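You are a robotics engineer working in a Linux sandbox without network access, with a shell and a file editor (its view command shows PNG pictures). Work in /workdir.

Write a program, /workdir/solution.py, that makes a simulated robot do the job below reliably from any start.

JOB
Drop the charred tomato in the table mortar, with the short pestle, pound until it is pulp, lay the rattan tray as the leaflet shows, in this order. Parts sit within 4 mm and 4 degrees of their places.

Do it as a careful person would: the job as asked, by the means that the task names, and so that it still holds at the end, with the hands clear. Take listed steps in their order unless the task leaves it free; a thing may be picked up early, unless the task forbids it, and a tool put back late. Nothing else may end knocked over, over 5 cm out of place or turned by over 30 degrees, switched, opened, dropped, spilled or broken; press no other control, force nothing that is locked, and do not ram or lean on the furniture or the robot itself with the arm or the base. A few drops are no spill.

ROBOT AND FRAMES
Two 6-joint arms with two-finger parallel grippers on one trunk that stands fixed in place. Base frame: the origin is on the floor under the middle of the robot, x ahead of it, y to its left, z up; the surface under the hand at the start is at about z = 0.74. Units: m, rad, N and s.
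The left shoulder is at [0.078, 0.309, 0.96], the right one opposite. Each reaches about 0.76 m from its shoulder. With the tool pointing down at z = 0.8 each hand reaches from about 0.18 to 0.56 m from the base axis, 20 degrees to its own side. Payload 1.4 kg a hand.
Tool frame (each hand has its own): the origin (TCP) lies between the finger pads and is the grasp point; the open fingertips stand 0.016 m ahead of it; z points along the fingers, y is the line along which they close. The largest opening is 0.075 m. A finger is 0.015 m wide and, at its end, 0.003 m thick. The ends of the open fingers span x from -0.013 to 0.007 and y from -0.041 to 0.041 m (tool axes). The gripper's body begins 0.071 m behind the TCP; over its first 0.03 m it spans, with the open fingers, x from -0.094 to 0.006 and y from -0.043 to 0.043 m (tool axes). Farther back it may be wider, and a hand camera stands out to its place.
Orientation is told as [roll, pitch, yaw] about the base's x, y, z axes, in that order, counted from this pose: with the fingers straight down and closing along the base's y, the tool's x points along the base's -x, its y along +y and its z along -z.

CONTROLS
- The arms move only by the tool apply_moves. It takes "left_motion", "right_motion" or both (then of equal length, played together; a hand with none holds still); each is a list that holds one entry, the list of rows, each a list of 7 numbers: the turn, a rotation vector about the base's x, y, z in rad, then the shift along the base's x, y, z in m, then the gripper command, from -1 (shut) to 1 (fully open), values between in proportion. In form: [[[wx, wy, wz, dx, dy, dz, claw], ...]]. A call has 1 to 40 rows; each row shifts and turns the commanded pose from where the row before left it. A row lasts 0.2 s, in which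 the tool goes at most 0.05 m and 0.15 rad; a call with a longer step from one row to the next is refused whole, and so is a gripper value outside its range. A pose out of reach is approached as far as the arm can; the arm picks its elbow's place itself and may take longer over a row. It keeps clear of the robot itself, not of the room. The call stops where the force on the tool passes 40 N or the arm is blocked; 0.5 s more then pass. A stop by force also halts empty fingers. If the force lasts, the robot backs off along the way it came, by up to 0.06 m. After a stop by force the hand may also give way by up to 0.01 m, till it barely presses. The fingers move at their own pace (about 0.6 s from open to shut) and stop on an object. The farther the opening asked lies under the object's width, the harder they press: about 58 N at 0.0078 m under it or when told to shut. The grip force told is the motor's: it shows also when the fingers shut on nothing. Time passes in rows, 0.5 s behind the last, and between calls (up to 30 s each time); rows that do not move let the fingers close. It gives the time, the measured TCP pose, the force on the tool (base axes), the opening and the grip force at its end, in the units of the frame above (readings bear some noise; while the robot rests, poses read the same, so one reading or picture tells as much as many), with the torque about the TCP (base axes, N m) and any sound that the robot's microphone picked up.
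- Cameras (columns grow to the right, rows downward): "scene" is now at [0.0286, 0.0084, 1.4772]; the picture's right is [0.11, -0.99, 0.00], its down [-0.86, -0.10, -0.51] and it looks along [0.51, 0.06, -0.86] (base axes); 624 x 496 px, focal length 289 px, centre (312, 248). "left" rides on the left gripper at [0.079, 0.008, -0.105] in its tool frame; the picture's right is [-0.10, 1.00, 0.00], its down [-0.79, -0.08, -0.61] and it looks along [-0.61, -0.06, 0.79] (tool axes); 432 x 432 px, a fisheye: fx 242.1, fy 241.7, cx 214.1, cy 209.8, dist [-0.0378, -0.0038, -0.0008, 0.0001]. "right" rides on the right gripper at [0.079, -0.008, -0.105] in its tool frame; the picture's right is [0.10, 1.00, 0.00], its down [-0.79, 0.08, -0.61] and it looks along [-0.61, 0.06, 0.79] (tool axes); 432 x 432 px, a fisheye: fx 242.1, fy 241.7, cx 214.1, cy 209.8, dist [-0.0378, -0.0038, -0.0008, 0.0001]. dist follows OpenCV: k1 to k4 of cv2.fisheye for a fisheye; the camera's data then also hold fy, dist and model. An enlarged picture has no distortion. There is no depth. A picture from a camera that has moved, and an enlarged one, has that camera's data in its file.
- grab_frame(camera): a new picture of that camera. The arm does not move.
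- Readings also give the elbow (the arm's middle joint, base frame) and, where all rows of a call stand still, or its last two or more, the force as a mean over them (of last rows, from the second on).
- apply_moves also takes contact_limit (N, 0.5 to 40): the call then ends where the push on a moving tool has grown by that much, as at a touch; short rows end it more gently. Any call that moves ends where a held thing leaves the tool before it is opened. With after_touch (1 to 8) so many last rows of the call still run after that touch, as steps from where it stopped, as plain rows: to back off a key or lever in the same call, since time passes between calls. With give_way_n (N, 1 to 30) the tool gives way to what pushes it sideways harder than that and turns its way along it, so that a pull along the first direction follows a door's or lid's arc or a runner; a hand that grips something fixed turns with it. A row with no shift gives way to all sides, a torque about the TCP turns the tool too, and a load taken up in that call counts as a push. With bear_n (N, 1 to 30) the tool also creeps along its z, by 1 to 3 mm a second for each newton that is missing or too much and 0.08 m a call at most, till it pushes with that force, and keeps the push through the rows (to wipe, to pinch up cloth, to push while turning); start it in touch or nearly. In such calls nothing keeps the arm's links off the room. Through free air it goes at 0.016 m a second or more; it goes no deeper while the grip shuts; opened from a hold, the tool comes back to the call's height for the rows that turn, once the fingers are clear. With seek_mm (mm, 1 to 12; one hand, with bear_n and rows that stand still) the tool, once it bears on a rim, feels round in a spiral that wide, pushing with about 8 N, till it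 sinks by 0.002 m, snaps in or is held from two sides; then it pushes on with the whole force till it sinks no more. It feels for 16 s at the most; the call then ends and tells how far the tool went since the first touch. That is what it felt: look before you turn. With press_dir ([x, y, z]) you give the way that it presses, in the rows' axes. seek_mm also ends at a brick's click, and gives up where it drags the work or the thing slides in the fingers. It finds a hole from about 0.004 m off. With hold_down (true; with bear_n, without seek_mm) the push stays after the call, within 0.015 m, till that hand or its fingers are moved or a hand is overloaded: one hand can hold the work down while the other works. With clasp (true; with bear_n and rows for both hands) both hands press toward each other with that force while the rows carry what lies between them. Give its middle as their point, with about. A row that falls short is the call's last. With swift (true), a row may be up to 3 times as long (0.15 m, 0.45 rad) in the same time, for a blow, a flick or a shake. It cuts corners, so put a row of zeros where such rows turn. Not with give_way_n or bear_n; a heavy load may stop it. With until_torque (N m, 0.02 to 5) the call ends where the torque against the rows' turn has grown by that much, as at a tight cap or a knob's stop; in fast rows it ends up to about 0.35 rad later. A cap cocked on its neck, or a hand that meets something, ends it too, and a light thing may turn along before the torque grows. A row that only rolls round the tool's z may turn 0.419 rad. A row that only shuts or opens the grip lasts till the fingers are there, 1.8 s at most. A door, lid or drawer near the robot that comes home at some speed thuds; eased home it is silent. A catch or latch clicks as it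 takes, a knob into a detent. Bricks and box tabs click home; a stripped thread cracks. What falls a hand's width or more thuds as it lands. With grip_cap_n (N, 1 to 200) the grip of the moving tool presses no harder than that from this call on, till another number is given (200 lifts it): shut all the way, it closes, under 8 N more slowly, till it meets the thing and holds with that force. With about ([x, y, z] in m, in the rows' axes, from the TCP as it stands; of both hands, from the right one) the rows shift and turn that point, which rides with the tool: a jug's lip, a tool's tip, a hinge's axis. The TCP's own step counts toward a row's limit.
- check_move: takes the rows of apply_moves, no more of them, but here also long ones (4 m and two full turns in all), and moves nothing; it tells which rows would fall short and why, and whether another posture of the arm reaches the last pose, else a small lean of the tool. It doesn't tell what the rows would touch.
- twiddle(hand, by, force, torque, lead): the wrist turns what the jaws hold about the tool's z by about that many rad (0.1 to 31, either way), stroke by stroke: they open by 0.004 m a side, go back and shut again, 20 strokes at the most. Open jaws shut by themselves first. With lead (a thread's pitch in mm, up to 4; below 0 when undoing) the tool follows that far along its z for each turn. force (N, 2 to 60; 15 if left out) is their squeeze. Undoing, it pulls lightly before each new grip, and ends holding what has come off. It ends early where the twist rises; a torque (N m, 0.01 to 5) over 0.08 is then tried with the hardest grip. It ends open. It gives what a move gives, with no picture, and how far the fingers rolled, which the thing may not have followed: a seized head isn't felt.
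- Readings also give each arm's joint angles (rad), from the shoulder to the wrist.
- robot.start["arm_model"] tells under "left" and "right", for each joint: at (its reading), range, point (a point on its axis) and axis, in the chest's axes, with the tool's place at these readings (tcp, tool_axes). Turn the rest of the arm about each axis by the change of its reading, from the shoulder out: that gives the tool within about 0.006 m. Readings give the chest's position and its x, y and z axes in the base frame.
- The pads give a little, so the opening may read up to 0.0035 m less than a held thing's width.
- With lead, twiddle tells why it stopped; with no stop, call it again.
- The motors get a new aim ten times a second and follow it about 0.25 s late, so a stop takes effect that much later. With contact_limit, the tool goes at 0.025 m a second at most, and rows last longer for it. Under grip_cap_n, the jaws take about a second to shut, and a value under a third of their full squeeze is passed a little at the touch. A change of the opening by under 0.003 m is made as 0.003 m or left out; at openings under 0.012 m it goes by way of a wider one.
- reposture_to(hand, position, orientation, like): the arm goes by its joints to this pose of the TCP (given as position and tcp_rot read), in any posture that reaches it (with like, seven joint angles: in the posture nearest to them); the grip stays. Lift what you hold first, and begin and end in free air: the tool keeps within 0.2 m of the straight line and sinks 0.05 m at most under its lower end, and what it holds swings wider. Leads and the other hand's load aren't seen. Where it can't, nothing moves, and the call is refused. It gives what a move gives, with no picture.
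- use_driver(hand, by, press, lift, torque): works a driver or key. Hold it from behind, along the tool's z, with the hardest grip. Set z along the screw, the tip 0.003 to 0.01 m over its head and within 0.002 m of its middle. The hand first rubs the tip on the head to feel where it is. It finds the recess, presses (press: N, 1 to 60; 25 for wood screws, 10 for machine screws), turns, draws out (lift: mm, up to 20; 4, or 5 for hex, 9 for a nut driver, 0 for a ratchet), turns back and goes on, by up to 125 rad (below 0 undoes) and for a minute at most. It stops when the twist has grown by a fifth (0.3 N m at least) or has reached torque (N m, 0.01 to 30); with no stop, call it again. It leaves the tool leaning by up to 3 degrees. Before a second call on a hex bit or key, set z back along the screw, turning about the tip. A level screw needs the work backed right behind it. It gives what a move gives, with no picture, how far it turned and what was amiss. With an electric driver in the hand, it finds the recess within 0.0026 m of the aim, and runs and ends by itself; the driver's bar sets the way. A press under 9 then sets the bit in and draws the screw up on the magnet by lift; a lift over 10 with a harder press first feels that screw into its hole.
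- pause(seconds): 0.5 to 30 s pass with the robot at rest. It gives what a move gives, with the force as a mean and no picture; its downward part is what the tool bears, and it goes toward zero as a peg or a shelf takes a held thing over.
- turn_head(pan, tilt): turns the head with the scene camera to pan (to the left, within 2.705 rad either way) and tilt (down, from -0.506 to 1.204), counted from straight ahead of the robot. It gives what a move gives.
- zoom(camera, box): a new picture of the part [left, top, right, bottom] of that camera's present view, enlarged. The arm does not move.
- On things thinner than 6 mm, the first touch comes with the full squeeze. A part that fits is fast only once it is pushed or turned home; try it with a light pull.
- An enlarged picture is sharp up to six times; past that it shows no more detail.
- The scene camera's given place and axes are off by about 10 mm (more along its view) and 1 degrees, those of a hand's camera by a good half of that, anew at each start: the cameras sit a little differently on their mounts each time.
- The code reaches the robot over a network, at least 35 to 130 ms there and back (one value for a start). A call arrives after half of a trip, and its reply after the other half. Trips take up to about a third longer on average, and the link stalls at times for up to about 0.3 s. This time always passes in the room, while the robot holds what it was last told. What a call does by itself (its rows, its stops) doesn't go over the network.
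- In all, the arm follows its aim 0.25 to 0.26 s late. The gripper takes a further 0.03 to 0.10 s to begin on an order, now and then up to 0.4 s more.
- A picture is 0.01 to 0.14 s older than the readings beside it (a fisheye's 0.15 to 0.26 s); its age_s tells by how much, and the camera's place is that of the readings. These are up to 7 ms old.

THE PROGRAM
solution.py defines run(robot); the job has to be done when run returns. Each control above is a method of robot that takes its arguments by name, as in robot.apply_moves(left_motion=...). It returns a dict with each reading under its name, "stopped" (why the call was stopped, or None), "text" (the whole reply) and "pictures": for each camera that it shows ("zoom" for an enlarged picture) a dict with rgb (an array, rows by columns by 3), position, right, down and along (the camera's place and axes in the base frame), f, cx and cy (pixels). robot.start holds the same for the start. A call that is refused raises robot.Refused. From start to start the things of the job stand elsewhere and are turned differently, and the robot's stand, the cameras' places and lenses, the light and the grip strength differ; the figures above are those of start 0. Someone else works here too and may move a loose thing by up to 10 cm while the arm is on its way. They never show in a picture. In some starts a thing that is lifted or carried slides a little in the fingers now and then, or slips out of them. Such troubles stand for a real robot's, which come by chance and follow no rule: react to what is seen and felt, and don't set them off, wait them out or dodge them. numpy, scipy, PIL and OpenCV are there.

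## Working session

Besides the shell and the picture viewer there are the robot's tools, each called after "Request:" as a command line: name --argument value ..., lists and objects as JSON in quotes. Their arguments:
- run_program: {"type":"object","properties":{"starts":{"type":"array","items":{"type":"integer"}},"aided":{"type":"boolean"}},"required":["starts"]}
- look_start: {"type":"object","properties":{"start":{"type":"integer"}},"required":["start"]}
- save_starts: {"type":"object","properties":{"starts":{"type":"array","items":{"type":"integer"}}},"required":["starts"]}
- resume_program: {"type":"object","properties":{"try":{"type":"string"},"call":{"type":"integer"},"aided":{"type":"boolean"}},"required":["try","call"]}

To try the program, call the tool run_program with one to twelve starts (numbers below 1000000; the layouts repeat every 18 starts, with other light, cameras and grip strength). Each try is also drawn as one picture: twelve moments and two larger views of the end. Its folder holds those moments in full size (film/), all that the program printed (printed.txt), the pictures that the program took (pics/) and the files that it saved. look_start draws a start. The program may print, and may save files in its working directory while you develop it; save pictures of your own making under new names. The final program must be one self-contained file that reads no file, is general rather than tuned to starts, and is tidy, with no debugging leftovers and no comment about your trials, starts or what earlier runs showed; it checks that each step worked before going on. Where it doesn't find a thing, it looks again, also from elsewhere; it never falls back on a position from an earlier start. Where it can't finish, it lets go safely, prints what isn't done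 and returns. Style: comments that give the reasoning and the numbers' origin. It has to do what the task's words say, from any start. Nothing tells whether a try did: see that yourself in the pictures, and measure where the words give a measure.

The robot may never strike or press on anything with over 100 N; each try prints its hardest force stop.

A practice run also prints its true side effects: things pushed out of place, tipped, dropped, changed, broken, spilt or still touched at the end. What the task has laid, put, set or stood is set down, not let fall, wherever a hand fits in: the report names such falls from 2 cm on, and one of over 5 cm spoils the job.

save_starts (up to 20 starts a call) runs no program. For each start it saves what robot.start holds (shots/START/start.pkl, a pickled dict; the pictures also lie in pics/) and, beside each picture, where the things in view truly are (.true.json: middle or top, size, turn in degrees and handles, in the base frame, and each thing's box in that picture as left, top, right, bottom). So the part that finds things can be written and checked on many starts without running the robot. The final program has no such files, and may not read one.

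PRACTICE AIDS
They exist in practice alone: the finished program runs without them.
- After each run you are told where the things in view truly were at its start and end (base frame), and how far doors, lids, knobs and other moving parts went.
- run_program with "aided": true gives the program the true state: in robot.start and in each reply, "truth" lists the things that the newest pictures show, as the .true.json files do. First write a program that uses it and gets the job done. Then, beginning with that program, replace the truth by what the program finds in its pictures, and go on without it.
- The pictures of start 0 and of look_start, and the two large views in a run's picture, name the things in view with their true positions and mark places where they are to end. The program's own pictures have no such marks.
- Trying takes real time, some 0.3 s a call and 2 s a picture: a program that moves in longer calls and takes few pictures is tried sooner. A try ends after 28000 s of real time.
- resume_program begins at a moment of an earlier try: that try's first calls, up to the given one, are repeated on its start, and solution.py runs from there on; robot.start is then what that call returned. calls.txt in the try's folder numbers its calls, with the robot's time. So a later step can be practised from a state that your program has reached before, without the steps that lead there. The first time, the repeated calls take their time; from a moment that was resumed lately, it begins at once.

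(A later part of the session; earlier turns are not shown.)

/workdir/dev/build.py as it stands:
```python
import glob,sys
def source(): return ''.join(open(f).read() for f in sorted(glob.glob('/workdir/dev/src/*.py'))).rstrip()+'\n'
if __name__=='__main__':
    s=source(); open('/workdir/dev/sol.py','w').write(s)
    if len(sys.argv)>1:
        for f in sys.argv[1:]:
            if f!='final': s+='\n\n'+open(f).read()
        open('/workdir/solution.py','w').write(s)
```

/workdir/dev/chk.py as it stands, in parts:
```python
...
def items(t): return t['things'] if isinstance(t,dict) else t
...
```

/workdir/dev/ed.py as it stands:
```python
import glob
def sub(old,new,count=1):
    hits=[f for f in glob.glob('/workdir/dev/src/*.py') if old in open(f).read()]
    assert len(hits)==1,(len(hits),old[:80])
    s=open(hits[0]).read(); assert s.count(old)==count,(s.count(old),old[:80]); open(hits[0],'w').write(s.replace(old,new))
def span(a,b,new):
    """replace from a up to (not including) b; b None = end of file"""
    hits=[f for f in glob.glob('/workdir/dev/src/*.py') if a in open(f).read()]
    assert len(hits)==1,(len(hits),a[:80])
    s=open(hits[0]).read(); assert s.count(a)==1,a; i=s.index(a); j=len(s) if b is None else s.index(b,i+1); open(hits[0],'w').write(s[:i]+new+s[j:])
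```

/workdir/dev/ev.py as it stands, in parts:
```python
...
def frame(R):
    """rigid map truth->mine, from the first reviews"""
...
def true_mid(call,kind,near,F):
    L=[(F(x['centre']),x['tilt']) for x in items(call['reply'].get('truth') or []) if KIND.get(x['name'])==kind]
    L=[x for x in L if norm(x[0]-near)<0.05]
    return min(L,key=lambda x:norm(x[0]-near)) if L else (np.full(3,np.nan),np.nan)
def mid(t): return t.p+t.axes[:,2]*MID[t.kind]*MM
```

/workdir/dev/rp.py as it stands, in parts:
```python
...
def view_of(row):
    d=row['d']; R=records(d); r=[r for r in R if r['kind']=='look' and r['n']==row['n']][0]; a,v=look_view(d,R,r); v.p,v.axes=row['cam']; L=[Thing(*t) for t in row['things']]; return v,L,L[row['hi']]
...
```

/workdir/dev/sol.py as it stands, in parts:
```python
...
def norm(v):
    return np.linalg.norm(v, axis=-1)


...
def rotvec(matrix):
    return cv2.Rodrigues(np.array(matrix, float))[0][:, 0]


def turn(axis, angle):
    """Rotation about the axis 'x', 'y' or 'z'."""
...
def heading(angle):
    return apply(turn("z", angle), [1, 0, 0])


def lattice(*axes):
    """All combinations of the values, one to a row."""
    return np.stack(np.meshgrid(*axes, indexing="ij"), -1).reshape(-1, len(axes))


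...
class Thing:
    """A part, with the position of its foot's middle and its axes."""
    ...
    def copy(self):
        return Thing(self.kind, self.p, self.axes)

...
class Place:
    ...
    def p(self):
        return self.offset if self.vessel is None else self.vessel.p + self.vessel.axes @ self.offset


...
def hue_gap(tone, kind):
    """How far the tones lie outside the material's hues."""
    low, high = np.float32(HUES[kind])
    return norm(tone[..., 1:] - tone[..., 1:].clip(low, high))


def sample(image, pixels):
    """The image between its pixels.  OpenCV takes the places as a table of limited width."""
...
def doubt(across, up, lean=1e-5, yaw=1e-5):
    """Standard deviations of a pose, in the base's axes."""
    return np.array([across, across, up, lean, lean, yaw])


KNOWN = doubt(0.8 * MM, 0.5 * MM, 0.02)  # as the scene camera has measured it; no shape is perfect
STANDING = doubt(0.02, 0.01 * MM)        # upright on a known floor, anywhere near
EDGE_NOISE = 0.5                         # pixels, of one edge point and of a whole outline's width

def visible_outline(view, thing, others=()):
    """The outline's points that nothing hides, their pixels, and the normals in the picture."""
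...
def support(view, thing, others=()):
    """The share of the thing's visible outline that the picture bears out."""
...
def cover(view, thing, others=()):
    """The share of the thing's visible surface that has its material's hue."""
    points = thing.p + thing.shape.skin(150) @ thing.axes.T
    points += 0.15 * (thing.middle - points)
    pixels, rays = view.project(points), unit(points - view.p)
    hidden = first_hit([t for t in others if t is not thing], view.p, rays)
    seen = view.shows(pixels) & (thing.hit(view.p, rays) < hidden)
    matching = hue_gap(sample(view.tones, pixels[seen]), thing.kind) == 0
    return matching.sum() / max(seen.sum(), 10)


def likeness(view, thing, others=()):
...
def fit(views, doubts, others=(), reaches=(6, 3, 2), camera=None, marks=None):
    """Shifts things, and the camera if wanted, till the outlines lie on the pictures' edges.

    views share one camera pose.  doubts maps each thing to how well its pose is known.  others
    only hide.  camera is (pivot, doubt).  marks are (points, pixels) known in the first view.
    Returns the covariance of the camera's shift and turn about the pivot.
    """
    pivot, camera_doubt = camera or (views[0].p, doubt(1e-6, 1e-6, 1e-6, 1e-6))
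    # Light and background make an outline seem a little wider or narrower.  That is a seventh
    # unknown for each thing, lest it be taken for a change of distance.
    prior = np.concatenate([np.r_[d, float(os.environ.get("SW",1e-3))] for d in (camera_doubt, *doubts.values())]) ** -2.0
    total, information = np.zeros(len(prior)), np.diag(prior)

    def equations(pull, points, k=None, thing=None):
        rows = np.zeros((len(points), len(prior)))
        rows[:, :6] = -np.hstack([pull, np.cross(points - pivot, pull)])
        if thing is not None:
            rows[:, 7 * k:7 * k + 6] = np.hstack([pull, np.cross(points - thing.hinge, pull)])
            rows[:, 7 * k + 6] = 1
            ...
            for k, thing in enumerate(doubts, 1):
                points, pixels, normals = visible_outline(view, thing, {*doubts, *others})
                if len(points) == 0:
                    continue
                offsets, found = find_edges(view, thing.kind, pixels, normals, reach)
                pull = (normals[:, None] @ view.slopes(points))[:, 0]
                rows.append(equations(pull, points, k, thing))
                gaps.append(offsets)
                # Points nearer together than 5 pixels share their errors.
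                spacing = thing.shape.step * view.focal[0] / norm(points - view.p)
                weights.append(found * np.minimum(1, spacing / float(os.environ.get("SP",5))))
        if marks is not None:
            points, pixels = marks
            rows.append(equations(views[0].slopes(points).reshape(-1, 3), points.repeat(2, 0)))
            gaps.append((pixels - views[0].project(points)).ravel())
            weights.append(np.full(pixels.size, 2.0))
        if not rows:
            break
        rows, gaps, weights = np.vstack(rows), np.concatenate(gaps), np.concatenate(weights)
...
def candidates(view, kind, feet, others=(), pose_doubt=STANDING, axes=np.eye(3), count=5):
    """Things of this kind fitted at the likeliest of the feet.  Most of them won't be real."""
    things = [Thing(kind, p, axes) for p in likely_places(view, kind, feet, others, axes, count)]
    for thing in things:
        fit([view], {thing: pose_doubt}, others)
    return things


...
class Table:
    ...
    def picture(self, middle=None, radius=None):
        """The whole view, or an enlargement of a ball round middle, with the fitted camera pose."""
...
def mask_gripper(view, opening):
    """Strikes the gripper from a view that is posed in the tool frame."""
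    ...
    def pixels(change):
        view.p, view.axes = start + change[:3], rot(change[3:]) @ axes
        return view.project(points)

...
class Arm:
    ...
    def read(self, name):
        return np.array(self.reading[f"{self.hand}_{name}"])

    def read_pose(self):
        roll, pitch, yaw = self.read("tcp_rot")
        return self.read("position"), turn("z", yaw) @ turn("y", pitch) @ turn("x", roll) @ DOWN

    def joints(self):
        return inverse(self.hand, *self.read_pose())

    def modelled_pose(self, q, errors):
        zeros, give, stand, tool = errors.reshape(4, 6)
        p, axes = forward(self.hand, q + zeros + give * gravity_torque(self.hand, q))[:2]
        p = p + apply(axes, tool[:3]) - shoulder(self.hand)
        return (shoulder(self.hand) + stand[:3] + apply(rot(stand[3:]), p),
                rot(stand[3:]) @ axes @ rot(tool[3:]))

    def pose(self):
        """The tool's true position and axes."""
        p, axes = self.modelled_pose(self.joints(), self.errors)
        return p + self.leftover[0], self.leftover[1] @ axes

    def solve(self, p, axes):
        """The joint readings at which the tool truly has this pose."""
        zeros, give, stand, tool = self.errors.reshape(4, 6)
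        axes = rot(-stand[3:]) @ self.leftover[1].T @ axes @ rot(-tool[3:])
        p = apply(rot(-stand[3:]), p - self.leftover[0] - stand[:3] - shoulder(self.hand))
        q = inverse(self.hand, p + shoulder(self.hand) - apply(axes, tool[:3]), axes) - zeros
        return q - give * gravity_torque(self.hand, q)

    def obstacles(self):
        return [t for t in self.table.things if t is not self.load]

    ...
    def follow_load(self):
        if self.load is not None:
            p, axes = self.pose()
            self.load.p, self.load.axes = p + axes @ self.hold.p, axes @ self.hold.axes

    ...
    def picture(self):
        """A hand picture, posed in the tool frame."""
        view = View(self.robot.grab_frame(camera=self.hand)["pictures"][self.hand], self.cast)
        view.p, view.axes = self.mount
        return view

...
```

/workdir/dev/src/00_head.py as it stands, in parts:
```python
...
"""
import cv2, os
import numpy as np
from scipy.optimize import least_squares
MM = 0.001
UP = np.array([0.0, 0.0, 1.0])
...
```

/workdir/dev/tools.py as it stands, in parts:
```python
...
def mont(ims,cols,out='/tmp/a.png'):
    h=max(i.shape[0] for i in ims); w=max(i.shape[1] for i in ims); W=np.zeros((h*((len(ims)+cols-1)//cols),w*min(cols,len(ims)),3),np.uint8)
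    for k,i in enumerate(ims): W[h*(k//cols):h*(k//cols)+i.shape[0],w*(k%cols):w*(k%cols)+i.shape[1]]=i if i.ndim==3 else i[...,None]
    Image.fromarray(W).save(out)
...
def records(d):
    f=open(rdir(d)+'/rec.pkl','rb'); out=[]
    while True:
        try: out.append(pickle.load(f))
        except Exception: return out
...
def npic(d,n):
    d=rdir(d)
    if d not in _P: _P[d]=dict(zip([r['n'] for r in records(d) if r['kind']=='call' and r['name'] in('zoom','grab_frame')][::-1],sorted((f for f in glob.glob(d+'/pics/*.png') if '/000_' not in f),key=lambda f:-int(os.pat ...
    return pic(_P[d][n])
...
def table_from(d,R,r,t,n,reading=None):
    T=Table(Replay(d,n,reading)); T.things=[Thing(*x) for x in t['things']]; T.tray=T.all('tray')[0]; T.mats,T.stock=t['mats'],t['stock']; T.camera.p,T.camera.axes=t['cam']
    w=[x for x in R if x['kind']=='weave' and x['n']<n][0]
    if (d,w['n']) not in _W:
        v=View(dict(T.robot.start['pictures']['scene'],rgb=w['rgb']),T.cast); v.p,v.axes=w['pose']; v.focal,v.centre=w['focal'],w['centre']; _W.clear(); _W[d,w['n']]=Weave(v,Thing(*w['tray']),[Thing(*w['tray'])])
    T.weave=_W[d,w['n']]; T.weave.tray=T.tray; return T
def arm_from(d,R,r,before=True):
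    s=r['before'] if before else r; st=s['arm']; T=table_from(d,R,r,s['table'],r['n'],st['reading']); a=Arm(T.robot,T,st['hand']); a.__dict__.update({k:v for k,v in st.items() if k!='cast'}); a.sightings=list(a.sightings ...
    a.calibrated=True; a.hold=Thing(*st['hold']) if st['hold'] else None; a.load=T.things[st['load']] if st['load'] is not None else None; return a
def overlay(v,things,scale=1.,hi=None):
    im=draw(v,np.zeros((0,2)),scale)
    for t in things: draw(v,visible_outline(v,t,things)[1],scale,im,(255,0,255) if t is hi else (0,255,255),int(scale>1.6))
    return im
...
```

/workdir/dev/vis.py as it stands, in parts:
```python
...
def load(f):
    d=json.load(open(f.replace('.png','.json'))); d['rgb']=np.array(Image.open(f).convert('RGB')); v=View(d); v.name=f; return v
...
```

```bash
cd /workdir/dev; cat > e1.py <<'E'
from ed import *
sub('float(os.environ.get("SW",1e-3))','SWELL')
sub('import cv2, os\n','import cv2\n')
sub('float(os.environ.get("SP",5))','20')
sub('nearer together than 5 pixels','nearer together than 20 pixels')
sub('''EDGE_NOISE = 0.5                         # pixels, of one edge point and of a whole outline's width''','''EDGE_NOISE, SWELL = 0.5, 0.2             # pixels, of one edge point and of a whole outline's width''')
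sub('''    matching = hue_gap(sample(view.tones, pixels[seen]), thing.kind) == 0
    return matching.sum() / max(seen.sum(), 10)''','''    matching = hue_gap(sample(view.tones, pixels[seen]), thing.kind) == 0
    if thing.kind == "mortar":  # its shaded side is too dark to have a hue
        matching |= sample(view.rgb, pixels[seen]).max(1) < 25
    return matching.sum() / max(seen.sum(), 10)''')
E
python e1.py; cat > t7.py <<'E'
from rp import *
out=pickle.load(open('/tmp/rp.pkl','rb')); rng=np.random.default_rng(0); S={}; D={}
import rp,functools; rp.records=functools.lru_cache(1)(records)
for row in out:
    if row['kind'] or (row['d'],row['n'])==('010_start1',146): continue
    v,L,t=view_of(row); O=[x for x in L if x is not t]; u=t.copy(); fit([v],{u:doubt(3*MM,MM,0.02)},O,(4,2)); S.setdefault(t.kind,[]).append((support(v,u,O),cover(v,u,O)))
    b=t.p+heading(rng.uniform(0,6.3))*rng.uniform(0.015,0.05); near=np.arange(-0.012,0.0121,0.002)
    for u in candidates(v,t.kind,b+lattice(near,near,[0]),O,doubt(0.01,MM,0.02),count=1):
        if norm(u.p-t.p)>3*MM: D.setdefault(t.kind,[]).append((support(v,u,O),cover(v,u,O),norm(u.p-t.p)*1e3))
for k in S:
    s=np.array(S[k]); dd=np.array(D[k]); print(k,len(s),'sup',np.sort(s[:,0])[[0,1,2,len(s)//2]],'cov',np.sort(s[:,1])[[0,1,2,len(s)//2]],'decoys',*dd[np.argsort(-np.minimum(dd[:,0],dd[:,1]))[:3]])
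E
python t7.py | tr -s ' '
```

```text
tomato 12 sup [0.87 0.87 0.88 0.92] cov [0.82 0.83 0.83 0.92] decoys [ 0.58 0.62 12.72] [ 0.46 0.61 15.2 ] [ 0.44 0.56 20.98]
pestle 12 sup [0.75 0.76 0.78 0.86] cov [0.96 0.96 0.97 0.99] decoys [ 0.32 0.7 15.89] [ 0.3 0.98 14.3 ] [ 0.28 0.53 25.36]
mortar 21 sup [0.53 0.55 0.57 0.7 ] cov [0.65 0.66 0.67 0.82] decoys [0.39 0.81 6.14] [ 0.37 0.94 18.73] [ 0.37 0.88 18.72]
aubergine 52 sup [0.61 0.62 0.64 0.85] cov [0.67 0.71 0.72 0.95] decoys [ 0.6 0.58 12.12] [ 0.62 0.53 29.09] [ 0.53 0.52 32.25]
basket 22 sup [0.67 0.74 0.75 0.86] cov [0.93 0.95 0.95 0.98] decoys [ 0.51 0.99 13.18] [0.46 0.98 5.5 ] [ 0.4 0.85 30.35]
rice ball 30 sup [0.6 0.63 0.71 1. ] cov [0.88 0.93 0.95 1. ] decoys [ 0.47 0.77 13.03] [0.44 1. 9.9 ] [ 0.28 0.4 32.78]
lid 14 sup [0.59 0.71 0.72 0.83] cov [0.91 0.92 0.92 0.95] decoys [ 0.41 0.96 52.1 ] [ 0.3 0.93 11.96] [ 0.3 0.92 13.47]
```

```bash
cd /workdir/dev; cat > t8.py <<'E'
from ev import *
import collections
E=collections.defaultdict(list); M=[]
for d in ['010_start%d'%s for s in (0,1,3,6,7)]:
  R=records(d); F=frame(R); calls={r['n']:r for r in R if r['kind']=='call'}
  for r in R:
    if r['kind']=='look':
        a=Arm.__new__(Arm); a.__dict__.update(r['arm']); p,ax=a.read_pose(); M.append((d+a.hand,(np.array(npic(d,r['n'])['position'])-p)@ax))
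    if r['kind']!='review': continue
    T=table_from(d,R,r,r['table'],r['first']); v=T.picture()
    for t in T.things[1:]:
        if norm((t.p-T.tray.p)[:2])<0.15:
            O=[x for x in T.things if x is not t]; sh=len(visible_outline(v,t,O)[0])/len(visible_outline(v,t)[0])
            u=t.copy(); u.p[2]+={'lid':2,'rice ball':-1.5}.get(t.kind,0)*MM; fit([v],{u:doubt(3*MM,0.01*MM)},O,(5,3,2)); w=u.copy(); fit([v],{w:doubt(3*MM,1*MM,0.1)},O,(5,3,2))
            tr,tilt=true_mid(calls[r['first']],t.kind,mid(t),F)
            key=t.kind+(' hid' if sh<0.5 else '')+(' LEAN' if tilt>2 else '')
            E[key].append(np.r_[(mid(u)-tr)*1e3,np.degrees(w.lean),tilt,support(v,u,O),support(v,w,O)-support(v,u,O),cover(v,u,O),sh])
for k,e in E.items():
    e=np.array(e); print(k,len(e),'\n  mean',np.nanmean(e,0),'sd',np.nanstd(e,0)[:2],'\n  min',np.nanmin(e,0)[3:],'max',np.nanmax(e,0)[3:])
dev=np.concatenate([norm(m-np.median(m,0)) for m in [np.array([x for k,x in M if k==key]) for key in {k for k,_ in M}]])*1e3; print(np.sort(dev)[[len(dev)//2,-30,-10,-5,-4,-3,-2,-1]])
E
python t8.py | tr -s ' '; grep -h '!!' ../runs/010_start0/log.txt | cut -c1-250 | head -5
```

```text
mortar 64 
 mean [-0.12 -0.62 0. 0.25 0. 0.79 0. 0.94 0.91] sd [0.38 0.32] 
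 min [ 0.02 0. 0.7 -0.01 0.89 0.88] max [0.62 0. 0.83 0.03 0.97 0.93]
aubergine 148 
 mean [-0.43 -0.44 0. 1.06 0. 0.98 0. 0.96 1. ] sd [0.39 0.45] 
 min [ 0.16 0. 0.87 -0.04 0.89 0.9 ] max [2.97 0. 1. 0.04 1. 1. ]
basket 84 
 mean [-0.19 -0.47 0.5 0.62 0. 0.83 0.01 0.9 0.77] sd [0.52 0.31] 
 min [ 0. 0. 0.44 -0.01 0.5 0.55] max [2.66 0. 0.92 0.11 1. 0.97]
rice ball hid 36 
 mean [ 0.22 -0.58 0. 0.52 0. 0.66 -0.01 0.64 0.29] sd [0.86 0.66] 
 min [ 0. 0. 0. -0.03 0. 0. ] max [1.44 0. 1. 0.03 0.99 0.49]
lid 12 
 mean [-0.94 -0.6 0.5 1.59 0. 0.73 0.02 0.95 0.9 ] sd [0.72 0.25] 
 min [ 0.96 0. 0.67 -0.02 0.94 0.79] max [2.33 0. 0.79 0.1 0.97 1. ]
rice ball 10 
 mean [ 0.27 -0.47 0. 0.72 0. 0.99 0.01 0.96 0.53] sd [0.17 0.09] 
 min [0.29 0. 0.98 0. 0.94 0.52] max [1.34 0. 1. 0.02 0.97 0.53]
[0.35 0.67 0.88 1.01 1.08 1.08 1.1 1.15]
329 500   !! stopped in row 8 (right hand): the held thing left the tool; the commanded pose is now the measured one ['stopped in row 8 (right hand): the held thing left the tool; the commanded pose is now the measured one']
365 550   !! stopped in row 5 (left hand): the held thing left the tool; the commanded pose is now the measured one ['stopped in row 5 (left hand): the held thing left the tool; the commanded pose is now the measured one']
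```

```bash
cd /workdir/dev; cat > t4.py <<'E'
from tools import *
d='010_start3'; R=records(d)
r=[r for r in R if r['kind']=='look' and r['n']==561][0]; a=arm_from(d,R,r,True); q=a.joints(); a.leftover=np.zeros(3),np.eye(3); a.follow_load()
v=a.picture(); mask_gripper(v,a.read('grip_width')); p,ax=a.pose(); print('cam read',(np.array(npic(d,561)['position'])-a.read_pose()[0])@a.read_pose()[1]*1e3)
best=None
for dz in (0,.006,.012,.018):
  for dt in (-.08,-.04,0,.04,.08):
    A=ax@turn('y',dt); v.p,v.axes=p+dz*UP+A@a.mount[0],A@a.mount[1]
    L={t.copy():KNOWN for t in a.obstacles()}
    fit([v],L,[a.load],(16,10,5,3,2),(p,doubt(.01,.01,.05,.05)))
    s=np.mean([support(v,t,a.table.things) for t in a.obstacles()])
    if best is None or s>best[0]: best=(s,v.p,v.axes)
s,v.p,v.axes=best; A=v.axes@a.mount[1].T; P=v.p-A@a.mount[0]
print(s,(P-p)*1e3,np.degrees(rotvec(A@ax.T)),'joints',np.degrees(a.solve(P,A)-q))
mont([overlay(v,a.table.things,1.5)[:480]],1)
E
python t4.py
```

```text
cam read [  79.41    7.5  -104.36]
0.4159182381404604 [ 5.11 -3.34 13.22] [-1.4  -2.58 -0.13] joints [-0.01 -1.8   0.97 -2.1  -0.28  0.03]
```

View /tmp/a.png

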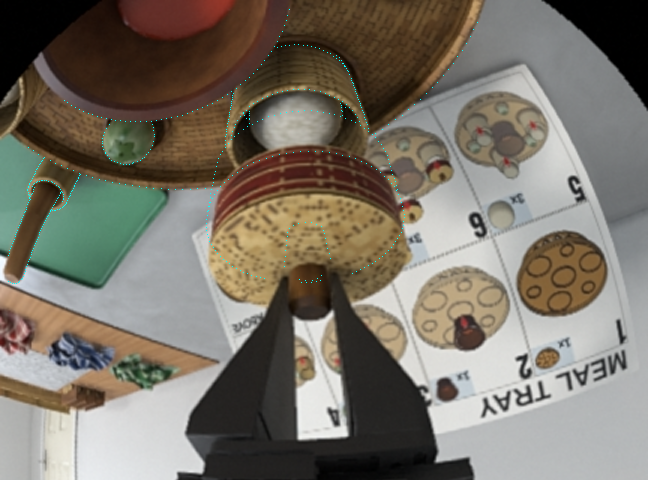

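```bash
cd /workdir/dev; cat > t9.py <<'E'
from ev import *
np.set_printoptions(precision=0)
for d in sorted(sum([glob.glob(f'/workdir/runs/{a}*') for a in sys.argv[1:]],[])):
  R=records(d); F=frame(R); st=None
  for r in R:
    if r['kind']=='look': st=r['arm'] if r['arm']['hold'] else None
    if r['kind']=='call' and st and st['hand']+'_motion' in r['args']:
        m=np.array(r['args'][st['hand']+'_motion'][0])
        if m[0,6]>-1 or r['reply']['stopped']: st=None; continue
        a=Arm.__new__(Arm); a.__dict__.update(st); a.reading=r['reply']; q=a.joints(); p,ax=a.modelled_pose(q,a.errors); h=Thing(*st['hold']); e=p+ax@mid(h); tr,tilt=true_mid(r,h.kind,e,F)
        if (norm(e-tr)>5.5e-3 and h.kind not in('basket','mortar')) or q[3]>-0.42 or r['n']==562: print(d[18:],r['n'],st['hand'][0],h.kind[:4],len(m),(e-tr)*1e3,np.degrees(q),'trail',(a.read_pose()[0]-a.aim[0])[2]*0,r['reply'][st['hand']+'_ft_force'],r['reply'][st['hand']+'_moment'])
E
python t9.py 010 | tr -s ' ' | head -50
```

```text
start0 97 r pest 12 [-0. 0. 1.] [ 12. 52. -43. -21. 0. 5.] trail 0.0 [0.8, 0.6, -0.8] [0.01, 0.01, -0.03]
start0 457 r rice 19 [-0. 0. 1.] [ 30. 48. -40. -21. -0. 5.] trail 0.0 [0.9, 1.0, 0.4] [0.01, 0.03, 0.03]
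start0 459 r rice 3 [ 1. -2. 0.] [ 30. 47. -38. -23. 0. 5.] trail -0.0 [0.7, 1.3, 0.0] [-0.04, 0.03, -0.02]
start0 521 l lid 18 [ 1. -1. -1.] [-23. 40. -33. -21. 2. -2.] trail 0.0 [0.5, -0.5, -0.3] [0.02, 0.04, -0.02]
start1 95 r pest 12 [-1. 0. 2.] [ 12. 43. -27. -23. -1. -1.] trail 0.0 [3.0, -0.8, -0.3] [0.03, 0.05, 0.03]
start1 513 l lid 27 [ 0. -1. -2.] [-45. 53. -53. -19. -0. 1.] trail 0.0 [2.3, -2.6, -0.1] [0.04, 0.03, 0.02]
start1 515 l lid 3 [ 0. -1. -2.] [-45. 51. -51. -21. -0. 1.] trail -0.0 [0.1, -1.0, 0.7] [0.02, 0.05, 0.0]
start1 517 l lid 2 [ 1. -1. -1.] [-45. 50. -47. -24. -0. 1.] trail -0.0 [3.4, -2.6, 0.6] [0.0, 0.04, 0.01]
start11 98 r pest 12 [-1. 0. 1.] [ -5. 52. -42. -18. 1. 3.] trail 0.0 [2.3, -0.5, -0.6] [0.02, 0.02, 0.01]
start11 100 r pest 3 [0. 0. 1.] [ -5. 49. -39. -21. 1. 3.] trail -0.0 [1.3, -1.1, -1.2] [0.01, 0.03, 0.03]
start11 102 r pest 2 [0. 0. 0.] [ -5. 50. -37. -23. 1. 3.] trail -0.0 [0.4, 0.6, -2.0] [0.04, 0.02, 0.02]
start3 43 r toma 2 [ 3. 0. -5.] [ 17. -2. 46. -62. 4. 2.] trail -0.0 [0.7, -0.2, 0.3] [0.02, 0.01, 0.04]
start3 50 r toma 2 [ 3. 1. -4.] [ 16. 5. 52. -74. 4. 2.] trail -0.0 [0.3, 0.6, 0.0] [0.03, 0.0, -0.02]
start3 560 l lid 25 [ -3. 2. -11.] [-24. 56. -60. -14. -2. -3.] trail 0.0 [3.1, -1.3, 1.6] [0.04, 0.05, 0.03]
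start3 562 l lid 18 [-1. -2. 4.] [ 33. -16. 28. -32. -5. -10.] trail 0.0 [-1.5, -2.2, -1.4] [-0.04, 0.04, 0.04]
start6 92 r pest 12 [-0. 0. 2.] [ 17. 56. -50. -16. 1. 1.] trail 0.0 [1.3, -0.5, 0.3] [-0.02, -0.02, 0.04]
start6 94 r pest 3 [0. 0. 1.] [ 17. 55. -49. -18. 1. 1.] trail -0.0 [0.0, 0.4, -1.3] [-0.04, 0.01, 0.06]
start6 96 r pest 2 [ 0. -0. 0.] [ 17. 55. -47. -20. 1. 1.] trail -0.0 [2.7, 1.1, 0.8] [0.0, -0.03, 0.03]
start6 97 r pest 2 [ 0. -0. 0.] [ 17. 54. -46. -21. 1. 1.] trail -0.0 [1.8, 0.4, -0.3] [0.0, 0.0, -0.02]
start6 98 r pest 2 [ 0. -0. 0.] [ 17. 54. -42. -23. 1. 1.] trail -0.0 [2.0, 0.0, -0.3] [0.0, 0.0, 0.01]
start7 94 r pest 12 [-0. -0. 1.] [ 10. 44. -29. -21. -1. 2.] trail 0.0 [2.2, -0.1, -0.9] [0.0, 0.05, 0.03]
start7 96 r pest 3 [ 0. -2. 0.] [ 10. 42. -25. -24. -1. 2.] trail -0.0 [-4.5, -0.8, -1.6] [0.04, -0.04, -0.06]
start7 98 r pest 2 [ 0. 0. -0.] [ 10. 42. -26. -24. -1. 2.] trail -0.0 [-2.3, 0.1, -0.9] [0.04, 0.01, 0.01]
start7 99 r pest 2 [-0. -0. -0.] [ 10. 42. -26. -24. -1. 2.] trail -0.0 [-0.2, 0.2, -0.2] [0.02, -0.01, -0.03]
start7 100 r pest 2 [1. 0. 1.] [ 10. 42. -25. -24. -1. 3.] trail -0.0 [6.0, 1.3, -0.3] [0.0, 0.07, 0.04]
start7 101 r pest 2 [0. 0. 0.] [ 10. 42. -25. -24. -1. 3.] trail -0.0 [-6.2, -0.5, -1.9] [0.01, -0.01, 0.03]
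```

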